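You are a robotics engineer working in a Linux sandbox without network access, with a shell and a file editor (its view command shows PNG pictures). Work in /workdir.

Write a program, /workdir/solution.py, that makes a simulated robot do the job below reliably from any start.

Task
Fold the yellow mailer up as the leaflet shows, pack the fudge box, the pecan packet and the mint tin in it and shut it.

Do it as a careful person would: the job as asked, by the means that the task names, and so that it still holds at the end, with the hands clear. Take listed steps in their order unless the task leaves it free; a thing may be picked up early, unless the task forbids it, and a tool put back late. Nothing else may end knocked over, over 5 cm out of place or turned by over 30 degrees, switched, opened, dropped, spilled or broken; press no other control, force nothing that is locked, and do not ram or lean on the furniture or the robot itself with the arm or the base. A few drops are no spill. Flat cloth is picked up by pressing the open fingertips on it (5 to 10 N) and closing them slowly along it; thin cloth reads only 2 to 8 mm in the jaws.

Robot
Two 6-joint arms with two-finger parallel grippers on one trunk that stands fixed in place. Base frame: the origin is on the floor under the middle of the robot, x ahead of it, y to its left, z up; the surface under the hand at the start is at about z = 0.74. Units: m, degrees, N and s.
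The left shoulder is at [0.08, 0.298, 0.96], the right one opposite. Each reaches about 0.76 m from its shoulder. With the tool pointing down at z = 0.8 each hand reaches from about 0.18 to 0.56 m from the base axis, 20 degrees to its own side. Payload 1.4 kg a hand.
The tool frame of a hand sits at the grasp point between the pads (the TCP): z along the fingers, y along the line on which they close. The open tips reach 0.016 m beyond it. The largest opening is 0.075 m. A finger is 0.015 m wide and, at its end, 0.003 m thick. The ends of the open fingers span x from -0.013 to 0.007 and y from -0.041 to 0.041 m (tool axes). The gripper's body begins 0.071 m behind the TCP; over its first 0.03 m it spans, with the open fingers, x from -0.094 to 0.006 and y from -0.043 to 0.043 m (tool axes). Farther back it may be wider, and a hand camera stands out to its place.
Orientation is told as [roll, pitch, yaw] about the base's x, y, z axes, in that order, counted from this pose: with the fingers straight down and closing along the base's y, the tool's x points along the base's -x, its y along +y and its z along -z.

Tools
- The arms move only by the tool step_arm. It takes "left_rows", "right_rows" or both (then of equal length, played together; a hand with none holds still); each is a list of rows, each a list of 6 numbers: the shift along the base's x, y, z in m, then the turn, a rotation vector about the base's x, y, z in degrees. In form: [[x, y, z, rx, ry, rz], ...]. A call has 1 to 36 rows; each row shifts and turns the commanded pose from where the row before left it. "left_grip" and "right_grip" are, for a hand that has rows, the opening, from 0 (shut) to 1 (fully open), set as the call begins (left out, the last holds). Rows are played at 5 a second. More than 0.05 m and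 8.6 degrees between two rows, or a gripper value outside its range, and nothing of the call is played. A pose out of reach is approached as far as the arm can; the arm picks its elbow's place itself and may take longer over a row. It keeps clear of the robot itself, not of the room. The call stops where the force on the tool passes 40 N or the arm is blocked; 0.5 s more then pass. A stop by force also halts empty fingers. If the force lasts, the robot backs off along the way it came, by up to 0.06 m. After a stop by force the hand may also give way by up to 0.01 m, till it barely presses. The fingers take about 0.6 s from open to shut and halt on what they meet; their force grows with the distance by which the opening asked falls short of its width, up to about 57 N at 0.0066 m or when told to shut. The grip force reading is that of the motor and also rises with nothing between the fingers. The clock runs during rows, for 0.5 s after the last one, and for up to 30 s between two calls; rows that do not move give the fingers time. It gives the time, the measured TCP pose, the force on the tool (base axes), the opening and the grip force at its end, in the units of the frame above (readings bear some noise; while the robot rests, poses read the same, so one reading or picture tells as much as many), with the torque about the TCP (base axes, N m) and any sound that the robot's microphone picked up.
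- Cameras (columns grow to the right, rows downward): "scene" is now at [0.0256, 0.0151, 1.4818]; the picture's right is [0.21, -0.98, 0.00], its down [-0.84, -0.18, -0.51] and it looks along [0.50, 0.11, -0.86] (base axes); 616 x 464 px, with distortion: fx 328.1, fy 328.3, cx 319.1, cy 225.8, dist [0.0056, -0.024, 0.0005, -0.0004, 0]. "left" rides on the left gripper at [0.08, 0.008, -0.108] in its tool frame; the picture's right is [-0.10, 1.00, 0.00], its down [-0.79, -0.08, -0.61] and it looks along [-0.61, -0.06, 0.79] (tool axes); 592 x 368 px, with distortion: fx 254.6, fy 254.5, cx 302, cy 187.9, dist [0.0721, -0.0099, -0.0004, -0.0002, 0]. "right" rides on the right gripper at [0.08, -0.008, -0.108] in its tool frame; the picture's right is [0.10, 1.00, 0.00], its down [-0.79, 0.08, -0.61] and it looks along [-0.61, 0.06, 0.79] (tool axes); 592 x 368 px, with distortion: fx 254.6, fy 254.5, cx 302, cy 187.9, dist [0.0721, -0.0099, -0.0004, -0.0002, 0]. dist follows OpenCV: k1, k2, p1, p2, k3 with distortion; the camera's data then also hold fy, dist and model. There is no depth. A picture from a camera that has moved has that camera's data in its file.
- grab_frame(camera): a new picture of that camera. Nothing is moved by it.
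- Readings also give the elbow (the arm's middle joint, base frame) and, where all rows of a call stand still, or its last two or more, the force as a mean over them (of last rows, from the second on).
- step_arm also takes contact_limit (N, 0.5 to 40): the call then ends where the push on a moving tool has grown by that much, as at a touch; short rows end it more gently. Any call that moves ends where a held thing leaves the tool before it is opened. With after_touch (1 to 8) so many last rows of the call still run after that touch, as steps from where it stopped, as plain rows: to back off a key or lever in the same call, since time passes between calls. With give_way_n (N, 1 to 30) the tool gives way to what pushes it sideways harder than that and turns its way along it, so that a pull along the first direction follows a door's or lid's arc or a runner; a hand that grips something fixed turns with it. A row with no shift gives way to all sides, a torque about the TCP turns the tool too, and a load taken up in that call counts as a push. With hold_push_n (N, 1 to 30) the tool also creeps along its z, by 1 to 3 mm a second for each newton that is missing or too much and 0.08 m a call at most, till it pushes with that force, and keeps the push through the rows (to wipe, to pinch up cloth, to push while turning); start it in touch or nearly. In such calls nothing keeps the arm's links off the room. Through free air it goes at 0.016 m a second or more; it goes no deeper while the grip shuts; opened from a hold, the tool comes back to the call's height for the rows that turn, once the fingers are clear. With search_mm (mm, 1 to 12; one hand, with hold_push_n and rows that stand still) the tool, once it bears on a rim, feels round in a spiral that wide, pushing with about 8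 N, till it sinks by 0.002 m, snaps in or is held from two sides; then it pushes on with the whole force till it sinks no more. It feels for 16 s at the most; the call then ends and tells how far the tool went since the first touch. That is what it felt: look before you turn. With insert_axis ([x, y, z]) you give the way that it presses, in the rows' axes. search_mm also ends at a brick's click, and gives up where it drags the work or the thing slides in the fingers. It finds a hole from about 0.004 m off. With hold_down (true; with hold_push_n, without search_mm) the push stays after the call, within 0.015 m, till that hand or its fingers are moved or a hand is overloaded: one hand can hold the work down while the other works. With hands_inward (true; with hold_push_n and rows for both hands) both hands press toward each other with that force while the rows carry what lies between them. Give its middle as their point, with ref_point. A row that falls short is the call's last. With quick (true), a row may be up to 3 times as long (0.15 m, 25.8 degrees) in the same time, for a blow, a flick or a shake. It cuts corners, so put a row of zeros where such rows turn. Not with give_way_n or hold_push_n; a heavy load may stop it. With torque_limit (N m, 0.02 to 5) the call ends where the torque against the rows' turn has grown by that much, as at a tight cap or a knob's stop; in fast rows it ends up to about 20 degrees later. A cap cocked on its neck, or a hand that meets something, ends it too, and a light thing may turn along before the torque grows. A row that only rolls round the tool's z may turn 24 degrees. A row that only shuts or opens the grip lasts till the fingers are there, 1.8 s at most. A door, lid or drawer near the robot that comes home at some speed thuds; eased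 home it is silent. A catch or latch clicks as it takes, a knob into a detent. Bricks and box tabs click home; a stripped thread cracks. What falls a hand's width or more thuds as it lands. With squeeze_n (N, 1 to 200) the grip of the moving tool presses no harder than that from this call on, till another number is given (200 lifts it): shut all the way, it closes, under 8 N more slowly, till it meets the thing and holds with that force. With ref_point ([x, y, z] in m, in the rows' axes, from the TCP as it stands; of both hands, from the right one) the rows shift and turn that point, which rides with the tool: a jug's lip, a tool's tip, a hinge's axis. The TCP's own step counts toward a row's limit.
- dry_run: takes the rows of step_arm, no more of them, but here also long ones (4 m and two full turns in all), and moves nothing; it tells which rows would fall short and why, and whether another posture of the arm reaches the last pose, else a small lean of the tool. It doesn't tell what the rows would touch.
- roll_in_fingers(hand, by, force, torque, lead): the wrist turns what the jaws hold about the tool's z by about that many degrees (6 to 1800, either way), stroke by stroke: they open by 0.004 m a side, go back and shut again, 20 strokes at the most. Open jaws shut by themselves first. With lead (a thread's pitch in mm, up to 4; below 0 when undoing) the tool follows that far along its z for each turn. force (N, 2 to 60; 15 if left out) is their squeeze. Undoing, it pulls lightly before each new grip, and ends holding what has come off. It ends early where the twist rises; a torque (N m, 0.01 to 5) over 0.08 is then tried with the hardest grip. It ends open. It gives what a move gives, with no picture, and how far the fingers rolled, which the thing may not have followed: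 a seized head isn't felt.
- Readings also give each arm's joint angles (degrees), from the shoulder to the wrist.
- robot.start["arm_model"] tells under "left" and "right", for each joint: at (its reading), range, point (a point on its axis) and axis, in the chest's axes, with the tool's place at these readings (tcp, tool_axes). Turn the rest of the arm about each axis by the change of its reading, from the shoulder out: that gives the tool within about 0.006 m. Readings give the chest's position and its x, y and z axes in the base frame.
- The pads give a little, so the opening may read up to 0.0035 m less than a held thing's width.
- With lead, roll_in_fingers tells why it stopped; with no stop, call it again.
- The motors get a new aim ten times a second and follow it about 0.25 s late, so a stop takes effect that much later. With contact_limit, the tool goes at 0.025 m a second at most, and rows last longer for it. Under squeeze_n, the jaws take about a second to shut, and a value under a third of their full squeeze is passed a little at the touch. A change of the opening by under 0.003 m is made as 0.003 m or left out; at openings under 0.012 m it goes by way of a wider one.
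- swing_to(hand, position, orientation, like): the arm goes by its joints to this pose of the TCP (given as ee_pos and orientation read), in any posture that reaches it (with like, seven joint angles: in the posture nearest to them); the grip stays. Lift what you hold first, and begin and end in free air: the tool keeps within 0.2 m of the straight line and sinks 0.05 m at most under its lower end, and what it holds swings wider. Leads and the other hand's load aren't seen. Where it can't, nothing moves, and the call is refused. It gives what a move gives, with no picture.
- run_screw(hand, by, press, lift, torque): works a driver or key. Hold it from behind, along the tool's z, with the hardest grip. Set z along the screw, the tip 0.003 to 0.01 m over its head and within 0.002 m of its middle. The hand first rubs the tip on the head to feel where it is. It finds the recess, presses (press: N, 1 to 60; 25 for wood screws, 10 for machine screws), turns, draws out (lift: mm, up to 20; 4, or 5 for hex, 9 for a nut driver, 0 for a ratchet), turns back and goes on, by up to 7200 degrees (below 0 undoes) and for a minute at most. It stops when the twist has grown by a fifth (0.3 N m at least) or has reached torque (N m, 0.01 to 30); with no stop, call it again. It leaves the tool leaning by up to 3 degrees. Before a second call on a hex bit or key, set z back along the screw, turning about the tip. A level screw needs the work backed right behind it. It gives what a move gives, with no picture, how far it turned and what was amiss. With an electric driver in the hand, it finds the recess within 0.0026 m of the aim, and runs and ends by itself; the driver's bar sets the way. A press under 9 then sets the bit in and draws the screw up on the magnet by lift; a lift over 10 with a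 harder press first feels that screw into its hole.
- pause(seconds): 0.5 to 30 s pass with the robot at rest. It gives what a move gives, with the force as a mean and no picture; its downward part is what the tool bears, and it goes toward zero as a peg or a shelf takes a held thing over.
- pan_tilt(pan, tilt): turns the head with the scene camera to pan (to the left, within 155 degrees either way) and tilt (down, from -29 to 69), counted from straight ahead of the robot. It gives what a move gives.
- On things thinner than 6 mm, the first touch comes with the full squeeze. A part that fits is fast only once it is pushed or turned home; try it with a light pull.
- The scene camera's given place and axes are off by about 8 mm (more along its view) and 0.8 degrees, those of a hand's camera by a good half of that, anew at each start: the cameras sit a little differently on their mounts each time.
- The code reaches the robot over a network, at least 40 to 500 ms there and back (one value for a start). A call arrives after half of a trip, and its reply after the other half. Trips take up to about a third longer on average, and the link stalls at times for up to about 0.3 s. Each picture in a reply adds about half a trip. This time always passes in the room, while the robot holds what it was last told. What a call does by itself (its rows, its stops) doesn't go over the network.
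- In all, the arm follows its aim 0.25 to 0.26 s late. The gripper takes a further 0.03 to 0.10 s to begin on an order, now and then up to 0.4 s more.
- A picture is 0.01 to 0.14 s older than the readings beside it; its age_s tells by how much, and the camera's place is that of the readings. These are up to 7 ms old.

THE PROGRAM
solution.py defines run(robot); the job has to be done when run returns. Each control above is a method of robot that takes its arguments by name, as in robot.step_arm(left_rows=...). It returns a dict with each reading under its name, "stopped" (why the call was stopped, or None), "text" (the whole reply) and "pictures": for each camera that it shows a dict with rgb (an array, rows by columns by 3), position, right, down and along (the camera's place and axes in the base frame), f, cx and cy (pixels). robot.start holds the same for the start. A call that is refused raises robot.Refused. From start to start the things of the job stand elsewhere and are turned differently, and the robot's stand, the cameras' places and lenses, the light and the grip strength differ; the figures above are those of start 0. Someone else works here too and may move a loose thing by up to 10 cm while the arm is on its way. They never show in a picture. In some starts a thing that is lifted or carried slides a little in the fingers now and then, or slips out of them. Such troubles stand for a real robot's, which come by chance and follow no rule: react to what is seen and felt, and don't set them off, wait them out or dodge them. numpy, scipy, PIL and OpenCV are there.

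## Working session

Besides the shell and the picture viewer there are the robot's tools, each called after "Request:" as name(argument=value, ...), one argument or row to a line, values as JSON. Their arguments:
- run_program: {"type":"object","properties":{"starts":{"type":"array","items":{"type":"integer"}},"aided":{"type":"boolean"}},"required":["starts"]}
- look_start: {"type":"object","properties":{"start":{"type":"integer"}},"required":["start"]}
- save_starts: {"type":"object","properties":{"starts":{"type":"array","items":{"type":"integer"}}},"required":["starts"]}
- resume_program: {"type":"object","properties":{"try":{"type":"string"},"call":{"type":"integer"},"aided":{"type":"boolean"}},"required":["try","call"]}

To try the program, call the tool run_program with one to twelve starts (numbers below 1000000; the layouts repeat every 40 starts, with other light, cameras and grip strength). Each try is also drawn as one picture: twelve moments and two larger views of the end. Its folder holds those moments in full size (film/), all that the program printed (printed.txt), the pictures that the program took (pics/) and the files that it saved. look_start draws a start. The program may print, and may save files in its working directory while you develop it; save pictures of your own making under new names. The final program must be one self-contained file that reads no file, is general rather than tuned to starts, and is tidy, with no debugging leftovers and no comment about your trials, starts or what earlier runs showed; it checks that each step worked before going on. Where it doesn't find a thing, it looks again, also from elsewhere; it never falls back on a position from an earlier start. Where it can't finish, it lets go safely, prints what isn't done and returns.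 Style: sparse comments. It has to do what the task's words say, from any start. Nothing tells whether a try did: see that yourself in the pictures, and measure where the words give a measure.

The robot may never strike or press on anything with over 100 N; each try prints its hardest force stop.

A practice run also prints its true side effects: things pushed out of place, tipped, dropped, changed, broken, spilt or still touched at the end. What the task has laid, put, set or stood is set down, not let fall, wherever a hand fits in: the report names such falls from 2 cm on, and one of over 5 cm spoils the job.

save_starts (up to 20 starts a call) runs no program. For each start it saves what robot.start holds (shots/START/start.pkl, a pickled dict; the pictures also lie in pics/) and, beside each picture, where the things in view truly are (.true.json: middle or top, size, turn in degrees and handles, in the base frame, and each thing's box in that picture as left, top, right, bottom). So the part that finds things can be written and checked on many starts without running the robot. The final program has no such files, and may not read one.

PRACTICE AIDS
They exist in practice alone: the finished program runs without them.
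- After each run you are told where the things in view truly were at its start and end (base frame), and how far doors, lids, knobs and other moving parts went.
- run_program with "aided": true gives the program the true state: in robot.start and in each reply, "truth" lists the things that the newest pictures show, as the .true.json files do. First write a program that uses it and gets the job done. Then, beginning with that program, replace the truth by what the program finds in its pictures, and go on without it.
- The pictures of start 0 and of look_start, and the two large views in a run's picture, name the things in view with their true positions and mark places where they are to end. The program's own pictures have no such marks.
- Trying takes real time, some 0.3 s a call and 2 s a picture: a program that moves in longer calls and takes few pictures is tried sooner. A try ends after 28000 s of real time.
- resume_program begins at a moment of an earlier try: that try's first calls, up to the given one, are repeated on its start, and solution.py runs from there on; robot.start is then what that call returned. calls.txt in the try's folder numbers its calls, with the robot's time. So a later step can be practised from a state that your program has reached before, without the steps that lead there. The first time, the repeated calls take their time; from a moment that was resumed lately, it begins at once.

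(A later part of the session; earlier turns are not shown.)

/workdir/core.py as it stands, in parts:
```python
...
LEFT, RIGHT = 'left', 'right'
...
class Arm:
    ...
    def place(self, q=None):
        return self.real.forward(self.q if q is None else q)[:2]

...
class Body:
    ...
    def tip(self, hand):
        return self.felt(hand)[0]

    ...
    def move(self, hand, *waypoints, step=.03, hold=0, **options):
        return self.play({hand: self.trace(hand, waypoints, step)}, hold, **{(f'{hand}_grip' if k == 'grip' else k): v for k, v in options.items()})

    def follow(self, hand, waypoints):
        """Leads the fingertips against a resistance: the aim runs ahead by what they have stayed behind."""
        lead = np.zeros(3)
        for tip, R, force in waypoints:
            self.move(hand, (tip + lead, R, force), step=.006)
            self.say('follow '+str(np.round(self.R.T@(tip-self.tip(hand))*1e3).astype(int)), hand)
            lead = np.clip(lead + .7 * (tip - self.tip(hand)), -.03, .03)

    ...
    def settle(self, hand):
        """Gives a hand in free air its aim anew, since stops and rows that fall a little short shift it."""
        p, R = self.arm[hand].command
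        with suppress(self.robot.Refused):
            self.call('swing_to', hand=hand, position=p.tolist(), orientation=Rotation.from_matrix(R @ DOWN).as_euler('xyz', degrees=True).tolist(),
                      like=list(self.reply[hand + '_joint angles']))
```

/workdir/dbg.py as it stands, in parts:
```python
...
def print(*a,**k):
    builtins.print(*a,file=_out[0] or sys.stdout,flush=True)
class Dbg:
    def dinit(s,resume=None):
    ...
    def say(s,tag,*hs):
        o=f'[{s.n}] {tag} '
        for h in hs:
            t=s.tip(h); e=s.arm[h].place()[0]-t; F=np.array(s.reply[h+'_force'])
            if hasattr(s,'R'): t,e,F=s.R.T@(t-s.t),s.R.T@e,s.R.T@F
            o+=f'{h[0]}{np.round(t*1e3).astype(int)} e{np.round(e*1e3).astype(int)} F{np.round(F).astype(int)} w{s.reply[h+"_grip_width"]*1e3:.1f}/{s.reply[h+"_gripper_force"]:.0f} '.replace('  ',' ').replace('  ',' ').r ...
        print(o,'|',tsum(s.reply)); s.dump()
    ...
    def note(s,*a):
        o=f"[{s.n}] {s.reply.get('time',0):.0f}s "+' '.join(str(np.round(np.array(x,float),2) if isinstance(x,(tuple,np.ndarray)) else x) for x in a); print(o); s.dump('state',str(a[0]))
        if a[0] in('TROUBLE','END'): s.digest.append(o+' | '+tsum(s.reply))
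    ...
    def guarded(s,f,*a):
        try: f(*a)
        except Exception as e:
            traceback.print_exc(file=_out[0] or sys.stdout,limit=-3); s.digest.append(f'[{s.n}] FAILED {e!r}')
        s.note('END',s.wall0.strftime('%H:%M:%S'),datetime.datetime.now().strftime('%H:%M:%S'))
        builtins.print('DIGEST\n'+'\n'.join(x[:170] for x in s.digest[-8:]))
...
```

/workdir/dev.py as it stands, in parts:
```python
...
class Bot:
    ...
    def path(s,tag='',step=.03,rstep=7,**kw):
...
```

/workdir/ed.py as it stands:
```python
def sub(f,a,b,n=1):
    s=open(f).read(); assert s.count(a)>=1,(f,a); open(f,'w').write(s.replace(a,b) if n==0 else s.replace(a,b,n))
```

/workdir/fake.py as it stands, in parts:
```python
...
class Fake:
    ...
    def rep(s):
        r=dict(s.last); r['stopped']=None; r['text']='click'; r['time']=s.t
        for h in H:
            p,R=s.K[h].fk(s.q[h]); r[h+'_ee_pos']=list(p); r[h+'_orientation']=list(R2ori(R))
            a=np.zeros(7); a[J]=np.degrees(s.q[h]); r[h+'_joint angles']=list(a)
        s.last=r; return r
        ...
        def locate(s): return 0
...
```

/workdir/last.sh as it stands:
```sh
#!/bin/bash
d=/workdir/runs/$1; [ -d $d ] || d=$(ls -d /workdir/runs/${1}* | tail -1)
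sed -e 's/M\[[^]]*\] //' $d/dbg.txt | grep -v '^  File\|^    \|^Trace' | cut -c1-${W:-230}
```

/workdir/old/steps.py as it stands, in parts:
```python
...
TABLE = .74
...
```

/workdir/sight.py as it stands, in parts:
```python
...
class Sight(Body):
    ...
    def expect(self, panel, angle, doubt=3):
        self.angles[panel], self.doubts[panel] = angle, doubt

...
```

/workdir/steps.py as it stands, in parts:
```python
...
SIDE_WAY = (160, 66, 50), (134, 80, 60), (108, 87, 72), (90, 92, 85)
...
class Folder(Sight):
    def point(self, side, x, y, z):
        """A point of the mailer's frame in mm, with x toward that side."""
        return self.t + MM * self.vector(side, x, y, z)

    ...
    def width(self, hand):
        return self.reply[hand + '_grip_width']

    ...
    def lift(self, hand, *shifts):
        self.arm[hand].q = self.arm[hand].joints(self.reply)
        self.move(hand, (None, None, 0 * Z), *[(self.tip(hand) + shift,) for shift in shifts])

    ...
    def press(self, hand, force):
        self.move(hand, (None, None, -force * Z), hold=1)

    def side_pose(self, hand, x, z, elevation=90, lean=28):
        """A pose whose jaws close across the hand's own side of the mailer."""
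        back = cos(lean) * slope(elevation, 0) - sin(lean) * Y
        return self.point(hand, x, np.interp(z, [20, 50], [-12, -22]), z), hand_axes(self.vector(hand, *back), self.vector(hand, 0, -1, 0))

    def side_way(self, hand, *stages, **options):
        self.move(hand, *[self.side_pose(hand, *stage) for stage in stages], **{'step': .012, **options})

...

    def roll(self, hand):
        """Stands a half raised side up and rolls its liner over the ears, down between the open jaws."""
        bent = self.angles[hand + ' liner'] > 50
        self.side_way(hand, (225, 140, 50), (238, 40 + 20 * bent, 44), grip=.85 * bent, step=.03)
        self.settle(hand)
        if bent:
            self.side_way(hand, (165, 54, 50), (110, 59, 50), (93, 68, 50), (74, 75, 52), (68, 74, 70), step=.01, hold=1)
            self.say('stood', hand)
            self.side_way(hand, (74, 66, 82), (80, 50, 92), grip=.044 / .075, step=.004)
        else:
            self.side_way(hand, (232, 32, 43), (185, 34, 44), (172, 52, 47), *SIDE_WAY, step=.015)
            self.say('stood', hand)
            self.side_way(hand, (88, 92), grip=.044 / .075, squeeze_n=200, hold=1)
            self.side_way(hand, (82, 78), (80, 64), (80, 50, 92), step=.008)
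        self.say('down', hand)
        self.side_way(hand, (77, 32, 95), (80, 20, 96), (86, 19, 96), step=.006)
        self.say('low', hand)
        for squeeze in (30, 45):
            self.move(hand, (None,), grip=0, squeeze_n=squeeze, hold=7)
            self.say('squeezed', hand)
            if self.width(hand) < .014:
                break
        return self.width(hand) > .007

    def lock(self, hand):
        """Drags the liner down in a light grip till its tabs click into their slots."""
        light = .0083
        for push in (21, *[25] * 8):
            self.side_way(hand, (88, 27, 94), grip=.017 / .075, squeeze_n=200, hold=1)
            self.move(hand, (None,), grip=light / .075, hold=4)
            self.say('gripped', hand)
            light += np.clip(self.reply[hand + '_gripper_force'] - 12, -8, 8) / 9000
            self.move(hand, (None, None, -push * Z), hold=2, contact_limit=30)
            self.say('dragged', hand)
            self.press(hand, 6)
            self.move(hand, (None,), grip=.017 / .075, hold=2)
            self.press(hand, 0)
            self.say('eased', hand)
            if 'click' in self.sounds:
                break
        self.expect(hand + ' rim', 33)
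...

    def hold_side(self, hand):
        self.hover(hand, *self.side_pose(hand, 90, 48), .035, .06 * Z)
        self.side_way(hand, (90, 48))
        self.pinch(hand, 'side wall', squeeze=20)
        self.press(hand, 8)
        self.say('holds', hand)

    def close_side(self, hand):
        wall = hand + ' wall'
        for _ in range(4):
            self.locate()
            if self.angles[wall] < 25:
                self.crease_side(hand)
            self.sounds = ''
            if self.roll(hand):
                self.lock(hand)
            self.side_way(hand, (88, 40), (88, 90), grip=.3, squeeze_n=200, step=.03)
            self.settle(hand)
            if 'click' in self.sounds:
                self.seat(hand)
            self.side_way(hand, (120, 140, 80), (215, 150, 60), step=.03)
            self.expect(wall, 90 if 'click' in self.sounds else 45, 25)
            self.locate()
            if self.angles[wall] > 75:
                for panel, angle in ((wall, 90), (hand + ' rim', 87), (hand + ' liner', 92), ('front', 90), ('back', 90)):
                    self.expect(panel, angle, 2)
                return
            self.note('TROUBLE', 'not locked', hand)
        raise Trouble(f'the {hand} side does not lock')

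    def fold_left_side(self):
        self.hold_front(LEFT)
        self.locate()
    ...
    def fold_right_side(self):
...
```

```bash
cd /workdir && sed -i 's/^sed -e /grep -v "stops so far: [0-9]*$" $d\/dbg.txt | sed -e /; s/ \$d\/dbg.txt | grep -v .^  File/ | grep -v '"'"'^  File/' last.sh && cat last.sh && for s in 1 4 5 17 22; do echo == $s; W=200 ./last.sh 106_start$s | sed -n '/STEP fold_left_side/,/STEP centre/p' | grep -B5 -m1 'seated' | sed -E 's/ (lw|rw|L|T|lfe|rfe|lbe|rbe|ro)=[-0-9.]+//g; s/follow \[[^]]*\]//' | cut -c1-150; done
```

```text
#!/bin/bash
d=/workdir/runs/$1; [ -d $d ] || d=$(ls -d /workdir/runs/${1}* | tail -1)
grep -v "stops so far: [0-9]*$" $d/dbg.txt | sed -e 's/M\[[^]]*\] //' | grep -v '^  File\|^    \|^Trace' | cut -c1-${W:-230}
== 1
[349] eased l[-99 -24 17] e[11 9 10] F[0 0 -2] w17.5/0  | y-88 t0 F=88 B=88 lo=89.9 lt=79.4 li=100.3 ri=4 
[353]  l[-88 -23 79] e[2 1 1] F[0 0 0] w4.7/0  | y-88 t0 F=88 B=88 lo=89.6 lt=79.3 li=100.0 ri=4 
[354]  l[-86 -22 75] e[2 1 0] F[0 1 1] w4.7/0  | y-88 t0 F=88 B=88 lo=89.6 lt=79.3 li=100.0 ri=4 
[355]  l[-86 -22 70] e[2 1 1] F[0 -1 1] w4.7/0  | y-88 t0 F=88 B=88 lo=89.6 lt=79.3 li=100.0 ri=4 
[356]  l[-92 -47 43] e[8 26 28] F[2 2 5] w4.5/0  | y-87 t0 F=88 B=88 lo=89.6 lt=79.3 li=100.0 ri=4 
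[356] seated l[-92 -47 43] e[8 26 28] F[2 2 5] w4.5/0  | y-87 t0 F=88 B=88 lo=89.6 lt=79.3 li=100.0 ri=4 
== 4
[315] eased l[-96 -18 20] e[8 4 7] F[-1 0 0] w16.6/0  | y-89 t0 F=88 B=90 lo=89.7 lt=79.3 li=100.0 rt=1 ri=3 
[319]  l[-87 -24 79] e[1 2 1] F[1 0 1] w3.2/0  | y-89 t0 F=88 B=90 lo=89.7 lt=79.2 li=100.0 rt=1 ri=3 
[320]  l[-86 -22 74] e[1 2 0] F[0 0 0] w3.2/0  | y-89 t0 F=88 B=90 lo=89.7 lt=79.2 li=100.0 rt=1 ri=3 
[321]  l[-86 -22 71] e[1 1 0] F[0 0 1] w3.2/0  | y-89 t0 F=88 B=90 lo=89.7 lt=79.2 li=100.0 rt=1 ri=3 
[322]  l[-86 -40 45] e[1 19 25] F[2 2 10] w2.9/0  | y-88 t0 F=88 B=90 lo=89.7 lt=79.3 li=100.0 ri=3 
[322] seated l[-86 -40 45] e[1 19 25] F[2 2 10] w2.9/0  | y-88 t0 F=88 B=90 lo=89.7 lt=79.3 li=100.0 ri=3 
== 5
[325] eased l[-94 -20 20] e[6 5 7] F[0 0 -2] w16.6/0  | y-88 t0 F=88 B=90 lo=89.6 lt=79.5 li=99.7 ri=3 
[329]  l[-87 -23 78] e[1 1 2] F[-1 0 1] w3.5/0  | y-88 t0 F=88 B=90 lo=89.6 lt=79.9 li=99.4 ri=3 
[330]  l[-87 -22 75] e[2 0 0] F[0 -1 1] w3.5/0  | y-88 t0 F=88 B=90 lo=89.6 lt=79.9 li=99.4 ri=3 
[331]  l[-86 -21 72] e[1 -1 -1] F[0 0 1] w3.5/0  | y-88 t0 F=88 B=90 lo=89.6 lt=79.9 li=99.4 ri=3 
[332]  l[-84 -37 47] e[-1 14 23] F[3 2 8] w3.0/0  | y-88 t0 F=88 B=90 lo=89.6 lt=79.9 li=99.3 ri=3 
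[332] seated l[-84 -37 47] e[-1 14 23] F[3 2 8] w3.0/0  | y-88 t0 F=88 B=90 lo=89.6 lt=79.9 li=99.3 ri=3 
== 17
[353] eased l[-91 -19 20] e[3 5 7] F[1 -1 -1] w16.7/0  | y-87 t0 F=88 B=89 lo=89.6 lt=79.7 li=99.6 ri=3 
[357]  l[-89 -25 77] e[3 3 3] F[0 1 1] w3.4/0  | y-87 t0 F=88 B=89 lo=89.6 lt=79.7 li=99.6 ri=3 
[358]  l[-86 -22 75] e[2 2 1] F[0 0 0] w3.4/0  | y-87 t0 F=88 B=89 lo=89.6 lt=79.7 li=99.6 ri=3 
[359]  l[-83 -19 74] e[-1 -1 -3] F[-1 0 4] w3.4/0  | y-87 t0 F=88 B=89 lo=89.7 lt=79.7 li=99.6 ri=3 
[360]  l[-84 -22 68] e[-2 0 0] F[0 1 19] w3.4/0  | y-87 t0 F=88 B=89 lo=89.7 lt=94.7 li=85.7 ri=3 
[360] seated l[-84 -22 68] e[-2 0 0] F[0 1 19] w3.4/0  | y-87 t0 F=88 B=89 lo=89.7 lt=94.7 li=85.7 ri=3 
== 22
[296] eased l[-94 -20 20] e[6 6 7] F[0 1 -1] w17.0/0  | y-88 t0 F=88 B=91 lo=89.7 lt=79.4 li=99.9 ri=3 
[300]  l[-89 -23 78] e[3 1 2] F[0 1 1] w4.0/0  | y-88 t0 F=88 B=91 lo=89.7 lt=79.7 li=99.6 rt=2 ri=3 
[301]  l[-88 -23 73] e[4 2 2] F[-1 0 2] w4.0/1  | y-88 t0 F=88 B=91 lo=89.7 lt=79.8 li=99.5 rt=2 ri=3 
[302]  l[-87 -23 73] e[5 2 -1] F[-2 -2 5] w4.0/0  | y-88 t0 F=88 B=91 lo=90.3 lt=79.8 li=99.5 rt=2 ri=3 
[303]  l[-86 -25 69] e[5 5 1] F[-1 -2 21] w4.0/0  | y-88 t0 F=88 B=91 lo=90.4 lt=94.0 li=86.4 rt=2 ri=3 
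[303] seated l[-86 -25 69] e[5 5 1] F[-1 -2 21] w4.0/0  | y-88 t0 F=88 B=91 lo=90.4 lt=94.0 li=86.4 rt=2 ri=3 
```

```bash
cd /workdir && cat > locklog.sh <<'E'
W=200 ./last.sh $1 | sed -n '/STEP fold_left_side/,/STEP centre/p' | grep -E "${2:-low|squeezed|dragged|seated|see|TROUBLE|heard|STEP}" | sed -E 's/ (lw|rw|L|T|lfe|rfe|lbe|rbe)=[-0-9.]+//g; s/follow \[[^]]*\]//; s/ y-?[0-9]+ t0//; s/stops so far: [0-9]+//; s/  +/ /g' | cut -c1-150
E
chmod +x locklog.sh; ./locklog.sh 106_start9 | head -32; for s in 1 4 5 6 8 11 12 17 22 25; do echo -n "$s: "; ./locklog.sh 106_start$s 'dragged' | sed -E 's/.*dragged (.).*\/([0-9]+) .*/\1\2/' | tr '\n' ' '; echo; done
```

```text
[231] 444s STEP fold_left_side
[232] see q0.97 err(0.6,-0.1,0.3) moved 1/-0 B~54 | F=76 B=56 lo=41 lt=1 li=23 ro=42 rt=1 ri=20 
[242] see q0.96 err(-0.7,0.2,-0.3) moved 2/-1 B~53 | F=88 B=56 lo=37 lt=1 li=23 ro=90.4 rt=2 ri=4 
[253] see q0.96 err(-1.6,0.6,-0.6) moved 2/1 B~90 | F=88 B=92 lt=1 li=23 ro=90.4 rt=2 ri=3 
[259] low l[-80 -8 24] e[-6 -4 -5] F[1 1 0] w43.7/0 | F=88 B=91 lo=88.0 lt=75.5 li=76.2 ro=90.4 rt=2 ri=3 
[260] squeezed l[-91 -8 23] e[5 -4 -4] F[-5 0 3] w11.0/27 | F=88 B=91 lo=90.4 lt=68.0 li=112.0 ro=90.4 rt=2 ri=3 
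[263] dragged l[-91 -16 21] e[3 2 6] F[-1 3 14] w9.9/12 | F=88 B=91 lo=90.4 lt=67.7 li=112.2 ro=90.4 rt=1 ri=3 
[271] dragged l[-92 -24 18] e[4 10 9] F[-3 1 20] w8.7/54 | F=88 B=91 lo=90.4 lt=66.3 li=113.6 ro=90.4 rt=1 ri=3 
[279] dragged l[-94 -26 8] e[6 12 19] F[1 6 12] w9.9/4 | F=88 B=91 lo=90.3 lt=68.1 li=111.9 ro=90.4 ri=3 
[285] dragged l[-95 -26 14] e[7 12 13] F[-2 3 16] w9.5/19 | F=88 B=91 lo=90.4 lt=67.7 li=112.3 ro=90.4 ri=3 
[293] dragged l[-96 -28 15] e[8 14 12] F[-3 2 18] w9.1/48 | F=88 B=90 lo=90.4 lt=66.7 li=113.2 ro=90.4 ri=3 
[299] dragged l[-97 -27 16] e[9 13 11] F[-4 1 18] w9.1/48 | F=88 B=90 lo=90.4 lt=66.5 li=113.4 ro=90.4 ri=3 
[307] dragged l[-96 -26 10] e[8 12 17] F[-1 5 15] w10.3/1 | F=88 B=90 lo=90.4 lt=68.1 li=111.7 ro=90.4 ri=4 
[315] dragged l[-98 -28 12] e[10 14 15] F[-5 2 19] w9.1/54 | F=88 B=90 lo=90.4 lt=71.6 li=108.5 ro=90.4 ri=4 
[321] dragged l[-99 -27 12] e[11 13 15] F[-2 5 15] w10.3/6 | F=88 B=89 lo=90.4 lt=67.5 li=112.4 ro=90.4 ri=4 
[328] see q0.96 err(-0.2,1.3,-0.5) moved 12/1 B~88 lo~49 | F=88 B=89 lt=40 ro=90.4 ri=3 
[328] 636s TROUBLE not locked left
[329] see q0.96 err(-0.2,1.4,-0.4) moved 0/0 B~88 lo~49 | F=88 B=89 lt=40 ro=90.4 ri=3 
[334] low l[-84 -11 20] e[-2 -1 -1] F[2 0 0] w44.1/0 | F=88 B=89 lo=88.2 lt=58 li=98.0 ro=90.4 rt=-1 ri=4 
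[335] squeezed l[-91 -9 22] e[5 -3 -3] F[-5 -1 3] w9.5/32 | y-87 t1 F=88 B=89 lo=90.4 lt=63.5 li=116.3 ro=90.4 ri=4 
[338] dragged l[-92 -20 19] e[4 6 8] F[-1 3 13] w9.5/12 | F=88 B=89 lo=90.4 lt=65.5 li=114.3 ro=90.4 rt=-1 ri=4 
[344] dragged l[-93 -27 15] e[5 13 12] F[0 3 15] w9.5/12 | F=88 B=89 lo=90.4 lt=67.0 li=112.9 ro=90.4 rt=-2 ri=4 
[350] dragged l[-93 -27 16] e[5 13 11] F[-2 2 17] w9.1/25 | F=88 B=89 lo=90.4 lt=66.7 li=113.2 ro=90.4 rt=-2 ri=4 
[356] dragged l[-93 -28 17] e[5 13 10] F[0 1 18] w9.5/16 | F=88 B=88 lo=90.4 lt=67.2 li=112.7 ro=90.4 rt=-2 ri=4 
[362] dragged l[-93 -28 14] e[5 13 13] F[-1 5 15] w9.9/4 | F=88 B=88 lo=90.4 lt=67.5 li=112.5 ro=90.4 rt=-2 ri=4 
[370] dragged l[-93 -27 15] e[5 13 12] F[-3 1 17] w8.7/54 | F=88 B=88 lo=90.4 lt=66.7 li=113.3 ro=90.4 rt=-2 ri=4 
[378] dragged l[-94 -28 12] e[6 14 15] F[-2 2 16] w8.7/44 | F=88 B=88 lo=90.4 lt=66.7 li=113.2 ro=90.4 rt=-2 ri=4 
[384] dragged l[-94 -28 12] e[6 14 15] F[-1 4 15] w9.9/10 | F=88 B=88 lo=90.4 lt=67.5 li=112.4 ro=90.4 rt=-2 ri=4 
[390] dragged l[-95 -28 11] e[7 14 16] F[0 3 16] w9.9/10 | F=88 B=88 lo=90.4 lt=67.7 li=112.2 ro=90.4 rt=-3 ri=5 
[397] see q0.95 err(2.9,1.3,-1.2) moved 5/0 B~86 lo~47 | y-85 t2 F=88 B=88 lt=40 li=68.9 ro=90.4 rt=-1 ri=4 
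[397] 777s TROUBLE not locked left
[398] see q0.95 err(2.7,1.3,-1.3) moved 0/-0 B~86 lo~47 | y-85 t2 F=88 B=88 lt=40 li=68.9 ro=90.4 rt=-1 ri=4 
1: l27 l55 l47 l0 l4 l8 
4: l25 l13 l5 l11 r22 r7 
5: l28 l7 r28 r9 
6: l18 l5 r28 r58 
8: l27 l6 r30 r8 
11: l11 r8 
12: l12 r10 
17: l13 l12 r9 
22: l21 l5 r8 
25: l23 l7 r28 r8 
```

```bash
cd /workdir && cat > tmp/lk.py <<'E'
import sys,re,glob
for d in sys.argv[1:]:
    for f in sorted(glob.glob(f'/workdir/runs/{d}*/dbg.txt')):
        o=f.split('/')[-2]+': '; on=False
        for l in open(f):
            if 'STEP fold_left_side' in l or 'resumed' in l: on=True
            if 'STEP centre' in l: on=False
            if not on: continue
            if 'click' in l: o+='CLICK '
            if 'TROUBLE' in l: o+='TROUBLE '
            m=re.search(r'\] (low|squeezed|gripped|dragged|eased|seated) (.)\[\s*(\S+)\s+(\S+)\s+(\S+)\].*F\[\s*\S+\s+\S+\s+(\S+)\] w([\d.]+)/(\d+)',l)
            if m:
                g=lambda k:float((re.search(f' {k}=([-\\d.]+)',l) or [0,0])[1]); h=m[2]
                t,i=g(h+'t'),g(h+'i')
                o+={'low':f'\n   {h.upper()} F{g("F"):.0f} B{g("B"):.0f} low {t:.0f}+{i:.0f} ','squeezed':f'sq{m[8]}:{t:.0f} ','gripped':f'| g{m[8]}:{t:.1f} ','dragged':f'z{m[5]} F{m[6]}:{t:.1f} ','eased':f'e{t:.1f}/{t+i:.0f} ','seated':f'seat[{m[3]} {m[4]} {m[5]}] F{m[6]}:{t:.0f} '}[m[1]]
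        print(o[:900])
E
python3 tmp/lk.py 106_start1/ 106_start4 106_start5 106_start6 106_start8 106_start11 106_start12 106_start17 106_start22 106_start25 2>&1 | head -50; ls start0/pics
```

```text
106_start4: 
   L F88 B91 low 97+53 sq27:70 | g25:68.2 z20 F16:68.0 e72.0/174 | g12:68.6 z17 F14:77.1 e78.0/179 | g6:78.3 z16 F14:78.7 e78.3/179 | g11:78.9 CLICK z16 F16:79.5 e79.3/179 seat[-86 -40 45] F10:79 
   R F88 B90 low 91+56 sq26:68 | g23:77.1 z23 F15:77.1 e78.2/179 | g7:78.2 CLICK z16 F16:79.5 e79.3/179 seat[87 -25 69] F23:94 
106_start5: 
   L F88 B90 low 99+48 sq30:68 | g29:75.0 z23 F16:75.0 e75.6/179 | g9:77.1 CLICK z17 F18:79.6 e79.5/179 seat[-84 -37 47] F8:80 
   R F88 B90 low 99+51 sq33:71 | g28:76.9 z21 F15:76.8 e78.0/179 | g8:78.6 CLICK z18 F16:79.7 e79.8/179 seat[88 -26 69] F25:90 
106_start6: 
   L F88 B89 low 99+51 sq27:69 | g20:68.2 z23 F17:68.6 e70.1/176 | g6:68.9 CLICK z17 F19:79.5 e79.5/179 seat[-84 -35 46] F10:80 
   R F88 B89 low 99+52 sq33:75 | g28:78.1 z18 F13:77.8 e78.7/179 | g0:79.3 CLICK z7 F14:84.6 e84.3/179 seat[85 -26 70] F23:91 
106_start8: 
   L F87 B91 low 99+49 sq27:69 | g28:70.2 z22 F17:70.2 e69.4/179 | g8:70.6 CLICK z17 F18:79.5 e79.5/179 seat[-87 -38 48] F8:80 
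   R F88 B90 low 98+51 sq30:69 | g30:70.9 z22 F16:70.9 e74.9/179 | g8:78.1 CLICK z18 F17:79.8 e79.8/179 seat[85 -22 68] F20:95 
106_start11: 
   L F87 B90 low 99+47 sq28:71 | g17:70.6 z21 F11:78.9 CLICK e79.5/179 seat[-86 -38 55] F4:80 
   R F87 B89 low 99+51 sq26:78 | g9:79.0 CLICK z19 F11:79.6 e79.6/179 seat[86 -21 70] F18:95 
106_start12: 
   L F88 B90 low 99+49 sq27:69 | g12:72.6 CLICK z19 F13:79.5 e79.5/179 seat[-86 -26 68] F21:94 
   R F88 B90 low 99+48 sq27:68 | g10:68.5 CLICK z21 F13:80.0 e80.3/180 seat[86 -25 69] F24:85 
106_start17: 
   L F88 B89 low 99+54 sq28:68 | g14:68.7 z21 F13:77.7 e78.0/179 | g12:77.9 CLICK z17 F16:79.7 e79.7/179 seat[-84 -22 68] F19:95 
   R F88 B89 low 99+46 sq30:69 | g7:67.9 CLICK z18 F10:79.6 e80.1/180 seat[85 -21 70] F14:89 
106_start22: 
   L F88 B91 low 98+53 sq28:68 | g21:73.7 z20 F15:73.8 e74.9/179 | g6:75.7 CLICK z14 F16:79.5 e79.4/179 seat[-86 -25 69] F21:94 
   R F88 B90 low 99+47 sq27:69 | g7:73.4 CLICK z19 F10:79.8 e80.0/179 seat[87 -25 70] F23:94 
106_start25: 
   L F88 B88 low 99+49 sq29:69 | g24:68.1 z20 F13:68.0 e69.9/176 | g7:68.8 CLICK z16 F17:79.8 e79.5/179 seat[-86 -25 69] F21:94 
   R F88 B88 low 99+48 sq26:73 | g29:77.1 z19 F17:76.9 e77.3/179 | g7:77.2 CLICK z18 F16:79.7 e79.9/179 seat[87 -25 71] F22:94 
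000_left.json
000_left.png
000_right.json
000_right.png
000_scene.json
000_scene.png
```

```bash
cd /workdir && ./locklog.sh 106_start1 'see|down|low|stood' | head -8; for s in 2 9 4 17; do ./locklog.sh 106_start$s 'down|stood' | sed -n '2,3p'; done; cat dev.py | head -40
```

```text
[283] see q0.96 err(0.5,-1.7,-0.6) moved 1/-0 B~57 | F=78 B=58 lo=43 lt=1 li=22 ro=35 rt=1 ri=31 
[286] stood r[98 -21 52] e[-6 -1 -1] F[2 -1 0] w44.7/1 | F=78 B=58 lo=43 lt=1 li=22 ro=68.9 rt=2 ri=31 
[293] see q0.96 err(0.3,-0.1,0.1) moved 5/-0 B~58 | F=88 B=57 lo=39 lt=1 li=22 ro=90.4 ri=4 
[304] see q0.98 err(0.2,1.0,-0.1) moved 2/-0 B~89 | F=88 B=89 lt=1 li=22 ro=90.4 ri=4 
[307] stood l[-93 -19 92] e[3 -3 0] F[-2 -1 1] w0.0/11 | F=88 B=89 lo=90.2 lt=4 li=26 ro=90.4 ri=3 
[309] down l[-82 -17 55] e[2 -5 -5] F[-2 -1 2] w44.0/0 | F=88 B=89 lo=90.0 lt=77.8 li=44 ro=90.4 ri=3 
[310] low l[-84 -8 25] e[-2 -4 -6] F[1 0 1] w44.0/1 | F=88 B=89 lo=90.3 lt=99.2 li=48 ro=90.4 ri=3 
[353] l[-88 -23 79] e[2 1 1] F[0 0 0] w4.7/0 | F=88 B=88 lo=89.6 lt=79.3 li=100.0 ro=90.4 ri=4 
[352] stood l[-91 -20 92] e[1 -2 0] F[-2 -1 1] w0.0/43 | F=88 B=91 lo=89.8 lt=4 li=28 ro=90.4 
[354] down l[-77 -18 54] e[-3 -4 -4] F[-1 -1 1] w44.2/0 | F=88 B=91 lo=90.0 lt=66.1 li=56 ro=90.4 
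[256] stood l[-90 -19 92] e[0 -3 0] F[-2 -1 1] w0.0/14 | F=88 B=91 lo=89.2 lt=3 li=26 ro=90.4 rt=2 ri=3 
[258] down l[-75 -17 54] e[-5 -5 -4] F[-1 -1 2] w43.7/0 | F=88 B=91 lo=89.9 lt=68.4 li=55 ro=90.4 rt=2 ri=3 
[286] stood l[-91 -20 92] e[1 -2 0] F[0 0 -1] w0.0/20 | F=88 B=91 lo=89.9 lt=4 li=28 ro=90.4 rt=1 ri=3 
[288] down l[-76 -18 55] e[-4 -4 -5] F[-1 -1 3] w44.2/0 | F=88 B=91 lo=90.4 lt=64.5 li=56 ro=90.4 rt=1 ri=3 
[337] stood l[-90 -19 92] e[0 -3 0] F[-2 -1 2] w0.0/41 | F=88 B=90 lo=88.7 lt=2 li=23 ro=90.4 rt=1 ri=3 
[339] down l[-77 -18 54] e[-3 -4 -4] F[-1 -2 2] w44.2/0 | F=88 B=90 lo=90.0 lt=79.6 li=46 ro=90.4 rt=1 ri=3 
import numpy as np, time, json, pickle, os
from scipy.spatial.transform import Rotation as Rot
np.set_printoptions(precision=4,suppress=True,linewidth=200)
R0=np.diag([-1.,1,-1])
H=('left','right')
def ori2R(o): return Rot.from_euler('xyz',o,degrees=True).as_matrix()@R0
def R2ori(R): return Rot.from_matrix(R@R0).as_euler('xyz',degrees=True)
def rv(R): return Rot.from_matrix(R).as_rotvec(degrees=True)
def rot(axis,deg): return Rot.from_rotvec(np.array(axis,float)/np.linalg.norm(axis)*np.radians(deg)).as_matrix()
X,Y,Z=np.eye(3)
TIP=np.array([-0.002,0,0.016])
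SH={'front wall':'F','back wall':'B','left front ear':'lfe','right front ear':'rfe','left back ear':'lbe','right back ear':'rbe','left outer wall':'lo','left wall top':'lt','left inner wall':'li','right outer wall':'ro','right wall top':'rt','right inner wall':'ri','lid':'L','left lid wing':'lw','right lid wing':'rw','tuck flap':'T'}
def tsum(r):
    s=''
    T={t['name']:t for t in r.get('truth',[])}
    m=T.get('yellow mailer')
    if m: s+=f"M{m['centre']} y{m['yaw']:.0f} t{m['tilt']} "
    if m:
        c=np.array(m['centre']); Rm=rot(Z,m['yaw'])
        for side,sg in (('left',-1),('right',1)):
            for w,e in (('back',1),('front',-1)):
                t=T.get(f'yellow mailer {side} {w} ear')
                if t and f'yellow mailer {w} wall' not in T:
                    a=Rm.T@t['axis']*-sg*e; T[f'yellow mailer {w} wall']=dict(now=np.degrees(np.arctan2(a[2],e*a[1])))
            t=T.get(f'yellow mailer {side} inner wall'); o=T.get(f'yellow mailer {side} outer wall')
            if t and o and f'yellow mailer {side} wall top' not in T:
                d=Rm.T@(np.array(t['centre'])-t['pivot']); T[f'yellow mailer {side} wall top']=dict(now=(np.degrees(np.arctan2(d[2],sg*d[0]))-t['now']-o['now']+90)%360-90)
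    for n,k in SH.items():
        t=T.get('yellow mailer '+n)
        if t and abs(t['now'])>=1: s+=f"{k}={t['now']:.{1 if k[1:] in ('o','t','i') and t['now']>60 else 0}f} "
    return s
from kin import *
def readlog(d):
    import glob
    f=open(glob.glob(f'/workdir/runs/{d}*/log.pkl')[0],'rb'); o=[]
    while True:
        try: o.append(pickle.load(f))
        except EOFError: return o
class Bot:
    def __init__(s,robot,resume=None):
```

```bash
cd /workdir && mkdir -p bak && cp core.py see.py sight.py steps.py pack.py job.py bak/ && cat > solution.py <<'E'
import sys; sys.path.insert(0,'/workdir')
from dbg import *
from job import *
import core
class B(Dbg,Job):
    def go(self):
        hand=LEFT; self.sounds=''
        core.MOST_GIVE=np.radians(16)
        for squeeze,push in ((7.5,10),(12,15),(16,21),(21,28)):
            self.move(hand,(None,None,0*Z),grip=.015/.075,squeeze_n=200,hold=2)
            self.side_way(hand,(89,32,94),hold=1)
            self.say('eased',hand)
            self.move(hand,(None,),grip=0,squeeze_n=7.5,hold=6)
            self.say('soft',hand)
            self.move(hand,(None,),grip=0,squeeze_n=squeeze,hold=2)
            self.say('gripped',hand)
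            self.move(hand,(None,None,-push*Z),hold=1)
            self.say('loaded',hand)
            self.move(hand,(self.arm[hand].place()[0]-.014*Z,),step=.004,hold=1)
            self.say('dragged',hand)
            self.move(hand,(None,None,0*Z),hold=1)
            if 'click' in self.sounds: break
def run(robot):
    b=B(robot); b.dinit([('106_start9',260),('106_start2',356)]); b.guarded(b.go)
E
```

```text
(no output)
```

Request:
resume_program(
  try="106_start9",
  call=260,
  aided=true,
)

```text
start 9: the program ran to its end; ended at 543 s after 28 calls; force stops 0; side effects: care box right front ear is still touched; care box right side is still touched; care box right roll is still touched; care box left side is still touched; care box left inner is still touched; care box right inner is still touched; picture: runs/107_start9/film.png
truly, at the start (base frame, m): yellow mailer middle [0.394, 0.171, 0.741], turned -146.0 degrees; fudge box middle [0.386, 0.449, 0.749], turned -166.0 degrees; yellow mailer inside top [0.396, 0.168, 0.743], turned -146.0 degrees; pecan packet middle [0.487, 0.427, 0.748], turned -105.0 degrees; mint tin middle [0.267, -0.33, 0.748], turned 107.0 degrees; yellow mailer right inner wall middle [0.23, 0.061, 0.741], turned to 0.0 degrees (shut 90.0, open 0.0); yellow mailer right wall top middle [0.259, 0.08, 0.741], turned to 0.0 degrees (shut 90.0, open 0.0); yellow mailer right outer wall middle [0.289, 0.1, 0.741], turned to -0.0 degrees (shut 90.0, open 0.0); yellow mailer right back ear middle [0.347, 0.037, 0.741], turned to 0.0 degrees (shut 90.0, open 0.0); yellow mailer front wall middle [0.345, 0.242, 0.741], turned to 0.0 degrees (shut 90.0, open 0.0); yellow mailer left front ear middle [0.44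, 0.305, 0.741], turned to -0.0 degrees (shut 90.0, open 0.0); yellow mailer right front ear middle [0.252, 0.178, 0.741], turned to -0.0 degrees (shut 90.0, open 0.0); yellow mailer right lid wing middle [0.402, -0.03, 0.741], turned to 0.0 degrees (shut 90.0, open 0.0); yellow mailer back wall middle [0.442, 0.099, 0.741], turned to -0.0 degrees (shut 90.0, open 0.0); yellow mailer left outer wall middle [0.498, 0.241, 0.741], turned to -0.0 degrees (shut 90.0, open 0.0); yellow mailer lid middle [0.49, 0.029, 0.741], turned to -0.0 degrees (shut 90.0, open 0.0)
truly, at the end (base frame, m): yellow mailer middle [0.408, 0.015, 0.741], turned -88.0 degrees; fudge box middle [0.386, 0.449, 0.749], turned -166.0 degrees; yellow mailer inside top [0.412, 0.015, 0.743], turned -88.0 degrees; pecan packet middle [0.487, 0.427, 0.748], turned -105.0 degrees; mint tin middle [0.267, -0.33, 0.748], turned 107.0 degrees; yellow mailer left front ear middle [0.373, 0.103, 0.773], turned to 89.9 degrees (shut 90.0, open 0.0); yellow mailer left outer wall middle [0.404, 0.108, 0.774], turned to 90.4 degrees (shut 90.0, open 0.0); yellow mailer left inner wall middle [0.404, 0.101, 0.777], turned to 109.2 degrees (shut 90.0, open 0.0); yellow mailer right wall top middle [0.412, -0.078, 0.81], turned to 0.3 degrees (shut 90.0, open 0.0); yellow mailer right front ear middle [0.38, -0.077, 0.773], turned to 89.8 degrees (shut 90.0, open 0.0); yellow mailer right outer wall middle [0.412, -0.078, 0.774], turned to 90.4 degrees (shut 90.0, open 0.0); yellow mailer left wall top middle [0.404, 0.104, 0.808], turned to 70.8 degrees (shut 90.0, open 0.0); yellow mailer right inner wall middle [0.412, -0.076, 0.845], turned to 3.1 degrees (shut 90.0, open 0.0); yellow mailer left back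 ear middle [0.434, 0.106, 0.772], turned to 89.9 degrees (shut 90.0, open 0.0); yellow mailer right back ear middle [0.441, -0.074, 0.772], turned to 91.0 degrees (shut 90.0, open 0.0); yellow mailer front wall middle [0.353, 0.012, 0.774], turned to 88.0 degrees (shut 90.0, open 0.0)
truly, parts that move: yellow mailer right inner wall turns from 90 (shut) to 0 (open) degrees: 0 at the start, 0 to 47.1 on the way, 3.1 at the end; yellow mailer right wall top turns from 90 (shut) to 0 (open) degrees: 0 at the start, -3.4 to 4.8 on the way, 0.3 at the end; yellow mailer right outer wall turns from 90 (shut) to 0 (open) degrees: -0 at the start, -0.5 to 90.4 on the way, 90.4 at the end; yellow mailer right back ear turns from 90 (shut) to 0 (open) degrees: 0 at the start, -6 to 145.3 on the way, 91 at the end; yellow mailer front wall turns from 90 (shut) to 0 (open) degrees: 0 at the start, 0 to 140.7 on the way, 88 at the end; yellow mailer left front ear turns from 90 (shut) to 0 (open) degrees: -0 at the start, -5.5 to 152.3 on the way, 89.9 at the end; yellow mailer right front ear turns from 90 (shut) to 0 (open) degrees: -0 at the start, -13.9 to 144.5 on the way, 89.8 at the end; yellow mailer right lid wing turns from 90 (shut) to 0 (open) degrees: 0 at the start, -19.8 to 3.1 on the way, -6.4 at the end
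DIGEST
[288] 543s END 05:48:29 05:49:47 | M[0.408, 0.015, 0.741] y-88 t0 F=88 B=91 lfe=90 rfe=90 lbe=90 rbe=91 lo=90.4 lt=70.8 li=109.2 ro=90.4 ri=3
```

```bash
cd /workdir; cat > lk.sh <<'E'
W=220 ./last.sh $1 | sed -E 's/ (lw|rw|L|T|lfe|rfe|lbe|rbe'"${2:+|$2}"')=[-0-9.]+//g; s/follow \[[^]]*\]//; s/ y-?[0-9]+ t0//; s/stops so far: [0-9]+//; s/  +/ /g' | cut -c1-160
E
chmod +x lk.sh; ./lk.sh 107 'ro|rt|ri'; ls runs/107_start9/film; grep -o '"name": "[^"]*"' shots/0/pics/000_scene.true.json | head -30
```

```text
resumed ('106_start9', 260)
[262] eased l[-89 -13 29] e[0 -3 3] F[0 2 -1] w15.2/1 | F=88 B=91 lo=90.2 lt=66.2 li=108.6 
[263] soft l[-90 -13 30] e[1 -3 2] F[0 2 -2] w9.5/8 | F=88 B=91 lo=90.4 lt=65.9 li=114.0 
[264] gripped l[-90 -13 30] e[1 -3 2] F[0 1 -3] w9.5/8 | F=88 B=91 lo=90.4 lt=65.9 li=114.0 
[265] loaded l[-91 -16 28] e[2 0 4] F[1 2 4] w9.9/7 | F=88 B=91 lo=90.4 lt=65.9 li=114.0 
[266] dragged l[-91 -16 16] e[2 0 2] F[-1 0 12] w9.9/10 | F=88 B=91 lo=90.4 lt=66.3 li=113.6 
[269] eased l[-90 -15 29] e[1 -1 3] F[0 0 -2] w14.8/0 | F=88 B=91 lo=89.9 lt=63.9 li=111.6 
[270] soft l[-91 -15 31] e[2 -1 1] F[-4 1 -1] w9.5/25 | F=88 B=91 lo=90.4 lt=64.2 li=115.6 
[271] gripped l[-91 -15 31] e[2 -1 1] F[-3 1 -2] w9.5/25 | F=88 B=91 lo=90.4 lt=64.1 li=115.7 
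[272] loaded l[-92 -18 27] e[3 2 5] F[-1 3 7] w9.5/25 | F=88 B=91 lo=90.4 lt=64.1 li=115.7 
[273] dragged l[-91 -18 25] e[2 2 -7] F[-4 -4 28] w9.1/24 | F=88 B=91 lo=90.4 lt=65.3 li=114.6 
[276] eased l[-90 -17 28] e[1 1 4] F[0 0 -2] w15.6/1 | F=88 B=91 lo=89.8 lt=63.3 li=111.2 
[277] soft l[-92 -16 30] e[3 0 2] F[-1 1 -3] w9.5/7 | y-88 t1 F=88 B=91 lo=90.4 lt=63.1 li=116.7 
[278] gripped l[-92 -16 31] e[3 0 1] F[-3 1 -3] w9.5/15 | y-88 t1 F=88 B=91 lo=90.4 lt=63.0 li=116.8 
[279] loaded l[-93 -21 25] e[4 5 7] F[-2 1 13] w9.5/17 | F=88 B=91 lo=90.4 lt=63.0 li=116.7 
[280] dragged l[-94 -23 11] e[5 7 7] F[-2 1 23] w9.5/16 | F=88 B=91 lo=90.4 lt=64.5 li=115.3 
[283] eased l[-91 -17 28] e[2 1 4] F[0 -1 -2] w14.8/1 | F=88 B=91 lo=89.9 lt=62.4 li=112.8 
[284] soft l[-93 -17 30] e[4 1 2] F[-3 0 0] w9.5/24 | F=88 B=91 lo=90.4 lt=63.7 li=116.1 
[285] gripped l[-93 -17 30] e[4 1 2] F[-3 1 0] w9.5/24 | F=88 B=91 lo=90.4 lt=63.6 li=116.2 
[286] loaded l[-93 -23 25] e[4 7 7] F[-4 1 18] w9.5/24 | F=88 B=91 lo=90.4 lt=63.6 li=116.1 
[287] dragged l[-96 -27 10] e[7 11 8] F[-4 0 28] w9.9/26 | F=88 B=91 lo=90.4 lt=70.0 li=110.0 
[288] 543s END 05:48:29 05:49:47
00_0s.png
01_29s.png
02_58s.png
03_82s.png
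04_105s.png
05_134s.png
06_178s.png
07_222s.png
08_282s.png
09_352s.png
10_441s.png
11_543s.png
"name": "yellow mailer"
"name": "fudge box"
"name": "yellow mailer inside"
"name": "pecan packet"
"name": "mint tin"
"name": "yellow mailer right front ear"
"name": "yellow mailer left front ear"
"name": "yellow mailer right outer wall"
"name": "yellow mailer front wall"
"name": "yellow mailer right wall top"
"name": "yellow mailer left wall top"
"name": "yellow mailer right inner wall"
"name": "yellow mailer left inner wall"
"name": "yellow mailer left outer wall"
"name": "yellow mailer left back ear"
"name": "yellow mailer right back ear"
```

```bash
cd /workdir && python3 - <<'E'
from ed import sub
s=open('steps.py').read()
a=s.index("    def roll(self, hand):"); b=s.index("    def hold_side(self, hand):")
s=s[:a]+'''    def roll(self, hand):
        """Stands a half raised side up and rolls its liner over the ears, down between the open jaws."""
        bent = self.angles[hand + ' liner'] > 50
        self.side_way(hand, (225, 140, 50), (238, 40 + 20 * bent, 44), grip=.85 * bent, step=.03)
        self.settle(hand)
        if bent:
            self.side_way(hand, (165, 54, 50), (110, 59, 50), (93, 68, 50), (74, 75, 52), (68, 74, 70), step=.01, hold=1)
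            self.say('stood', hand)
            self.side_way(hand, (74, 66, 82), (80, 54, 92), grip=.044 / .075, step=.004)
        else:
            self.side_way(hand, (232, 32, 43), (185, 34, 44), (172, 52, 47), *SIDE_WAY, step=.015)
            self.say('stood', hand)
            self.side_way(hand, (88, 92), grip=.044 / .075, squeeze_n=200, hold=1)
            self.side_way(hand, (82, 78), (80, 64), (81, 54, 92), step=.008)
        self.say('down', hand)
        self.side_way(hand, (88, 54, 92), grip=.026 / .075, hold=2)
        self.say('narrow', hand)
        self.side_way(hand, (88, 40, 94), step=.005, hold=1)
        self.say('half', hand)
        self.side_way(hand, (87, 19, 96), step=.006)
        self.say('low', hand)
        for squeeze in (30, 45):
            self.move(hand, (None,), grip=0, squeeze_n=squeeze, hold=7)
            self.say('squeezed', hand)
            if self.width(hand) < .014:
                break
        return .007 < self.width(hand) < .014

    def lock(self, hand):
        """Drags the liner down in a light grip, so that its tabs go into their slots."""
        drags = 0
        for _ in range(7):
            self.side_way(hand, (89, 27, 94), grip=.016 / .075, squeeze_n=200, hold=1)
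            self.say('eased', hand)
            self.move(hand, (None,), grip=0, squeeze_n=9, hold=6)
            self.say('gripped', hand)
            if self.reply[hand + '_gripper_force'] < 17:
                self.move(hand, (None, None, -13 * Z), (self.arm[hand].place()[0] - .012 * Z,), step=.004, hold=1)
                self.say('dragged', hand)
                self.press(hand, 0)
                drags += 1
            if 'click' in self.sounds or drags == 3:
                break
        self.t = self.t + self.R[:, 0] * ((self.tip(hand) - self.point(hand, 90, 0, 0)) @ self.R[:, 0])

    def seat(self, hand):
        """Feels for the rim with the fingertips and presses it down."""
        for x in (87, 92, 82):
            self.side_way(hand, (x, 84), grip=.004 / .075, hold=3)
            self.follow(hand, [(*self.side_pose(hand, x, z), 0 * Z) for z in (78, 72)])
            self.move(hand, (self.arm[hand].place()[0] - .012 * Z,), step=.004, hold=1)
            self.say('felt', hand)
            if self.tip(hand)[2] > TABLE + .066:
                self.press(hand, 14)
                self.say('seated', hand)
                break
        self.lift(hand, .04 * Z)

'''+s[b:]
a=s.index("            self.sounds = ''\n            if self.roll"); b=s.index("            self.note('TROUBLE', 'not locked'")
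s=s[:a]+'''            self.sounds = ''
            rolled = self.roll(hand)
            if rolled:
                self.lock(hand)
            self.side_way(hand, (90, 40), (90, 88), grip=.3, squeeze_n=200, step=.03)
            self.settle(hand)
            self.say('off', hand)
            if rolled:
                self.seat(hand)
            self.side_way(hand, (120, 140, 80), (215, 150, 60), step=.03)
            self.expect(wall, 90 if 'click' in self.sounds else 65, 25)
            self.expect(hand + ' rim', 45)
            self.expect(hand + ' liner', 68)
            self.locate()
            if self.angles[wall] > 75 and 'click' in self.sounds:
                for panel, angle in ((wall, 90), (hand + ' rim', 87), (hand + ' liner', 92), ('front', 90), ('back', 90)):
                    self.expect(panel, angle, 2)
                return
'''+s[b:]
open('steps.py','w').write(s)
E
sed -i "s/r\['text'\]='click'/r['text']='heard: click'/" fake.py
cat > solution.py <<'E'
import sys; sys.path.insert(0,'/workdir')
from dbg import *
from job import *
class B(Dbg,Job):
    def go(self):
        self.close_side(LEFT); self.fold_right_side()
def run(robot):
    b=B(robot); b.dinit([('106_start9',253),('106_start2',349),('106_start1',304)]); b.guarded(b.go)
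E
```

```text
(no output)
```

Request:
resume_program(
  try="106_start9",
  call=253,
  aided=true,
)

```text
start 9: the program ran to its end; ended at 570 s after 58 calls; force stops 0; side effects: care box left side is still touched; care box left inner is still touched; picture: runs/108_start9/film.png
truly, at the start (base frame, m): yellow mailer middle [0.394, 0.171, 0.741], turned -146.0 degrees; fudge box middle [0.386, 0.449, 0.749], turned -166.0 degrees; yellow mailer inside top [0.396, 0.168, 0.743], turned -146.0 degrees; pecan packet middle [0.487, 0.427, 0.748], turned -105.0 degrees; mint tin middle [0.267, -0.33, 0.748], turned 107.0 degrees; yellow mailer right inner wall middle [0.23, 0.061, 0.741], turned to 0.0 degrees (shut 90.0, open 0.0); yellow mailer right wall top middle [0.259, 0.08, 0.741], turned to 0.0 degrees (shut 90.0, open 0.0); yellow mailer right outer wall middle [0.289, 0.1, 0.741], turned to -0.0 degrees (shut 90.0, open 0.0); yellow mailer right back ear middle [0.347, 0.037, 0.741], turned to 0.0 degrees (shut 90.0, open 0.0); yellow mailer front wall middle [0.345, 0.242, 0.741], turned to 0.0 degrees (shut 90.0, open 0.0); yellow mailer left front ear middle [0.44, 0.305, 0.741], turned to -0.0 degrees (shut 90.0, open 0.0); yellow mailer right front ear middle [0.252, 0.178, 0.741], turned to -0.0 degrees (shut 90.0, open 0.0); yellow mailer right lid wing middle [0.402, -0.03, 0.741], turned to 0.0 degrees (shut 90.0, open 0.0); yellow mailer back wall middle [0.442, 0.099, 0.741], turned to -0.0 degrees (shut 90.0, open 0.0); yellow mailer left outer wall middle [0.498, 0.241, 0.741], turned to -0.0 degrees (shut 90.0, open 0.0); yellow mailer lid middle [0.49, 0.029, 0.741], turned to -0.0 degrees (shut 90.0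, open 0.0)
truly, at the end (base frame, m): yellow mailer middle [0.411, 0.015, 0.741], turned -87.0 degrees; fudge box middle [0.386, 0.449, 0.749], turned -166.0 degrees; yellow mailer inside top [0.415, 0.016, 0.743], turned -87.0 degrees; pecan packet middle [0.487, 0.427, 0.748], turned -105.0 degrees; mint tin middle [0.267, -0.33, 0.748], turned 107.0 degrees; yellow mailer left front ear middle [0.375, 0.103, 0.773], turned to 89.9 degrees (shut 90.0, open 0.0); yellow mailer left wall top middle [0.406, 0.105, 0.807], turned to 87.5 degrees (shut 90.0, open 0.0); yellow mailer left inner wall middle [0.406, 0.102, 0.775], turned to 93.0 degrees (shut 90.0, open 0.0); yellow mailer left outer wall middle [0.406, 0.108, 0.774], turned to 90.3 degrees (shut 90.0, open 0.0); yellow mailer left back ear middle [0.435, 0.107, 0.772], turned to 89.9 degrees (shut 90.0, open 0.0); yellow mailer front wall middle [0.357, 0.012, 0.774], turned to 89.2 degrees (shut 90.0, open 0.0); yellow mailer left lid wing middle [0.459, 0.124, 0.859], turned to -1.3 degrees (shut 90.0, open 0.0); yellow mailer back wall middle [0.465, 0.019, 0.774], turned to 90.5 degrees (shut 90.0, open 0.0); yellow mailer lid middle [0.465, 0.019, 0.859], turned to -0.8 degrees (shut 90.0, open 0.0); yellow mailer right inner wall middle [0.416, -0.071, 0.775], turned to 90.9 degrees (shut 90.0, open 0.0); yellow mailer right front ear middle [0.386, -0.076, 0.773], turned to 89.5 degrees (shut 90.0, open 0.0)
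truly, parts that move: yellow mailer right inner wall turns from 90 (shut) to 0 (open) degrees: 0 at the start, 0 to 106.9 on the way, 90.9 at the end; yellow mailer right wall top turns from 90 (shut) to 0 (open) degrees: 0 at the start, -3.4 to 98.5 on the way, 88.5 at the end; yellow mailer right outer wall turns from 90 (shut) to 0 (open) degrees: -0 at the start, -0.5 to 90.4 on the way, 89.6 at the end; yellow mailer right back ear turns from 90 (shut) to 0 (open) degrees: 0 at the start, -6 to 145.3 on the way, 90 at the end; yellow mailer front wall turns from 90 (shut) to 0 (open) degrees: 0 at the start, 0 to 140.7 on the way, 89.2 at the end; yellow mailer left front ear turns from 90 (shut) to 0 (open) degrees: -0 at the start, -5.5 to 152.3 on the way, 89.9 at the end; yellow mailer right front ear turns from 90 (shut) to 0 (open) degrees: -0 at the start, -13.9 to 144.5 on the way, 89.5 at the end; yellow mailer right lid wing turns from 90 (shut) to 0 (open) degrees: 0 at the start, -19.8 to 3.1 on the way, -6.3 at the end
DIGEST
[311] 570s END 06:00:44 06:02:47 | M[0.411, 0.015, 0.741] y-87 t0 F=89 B=90 lfe=90 rfe=90 lbe=90 lo=90.3 lt=87.5 li=93.0 ri=90.9 lw=-1
```

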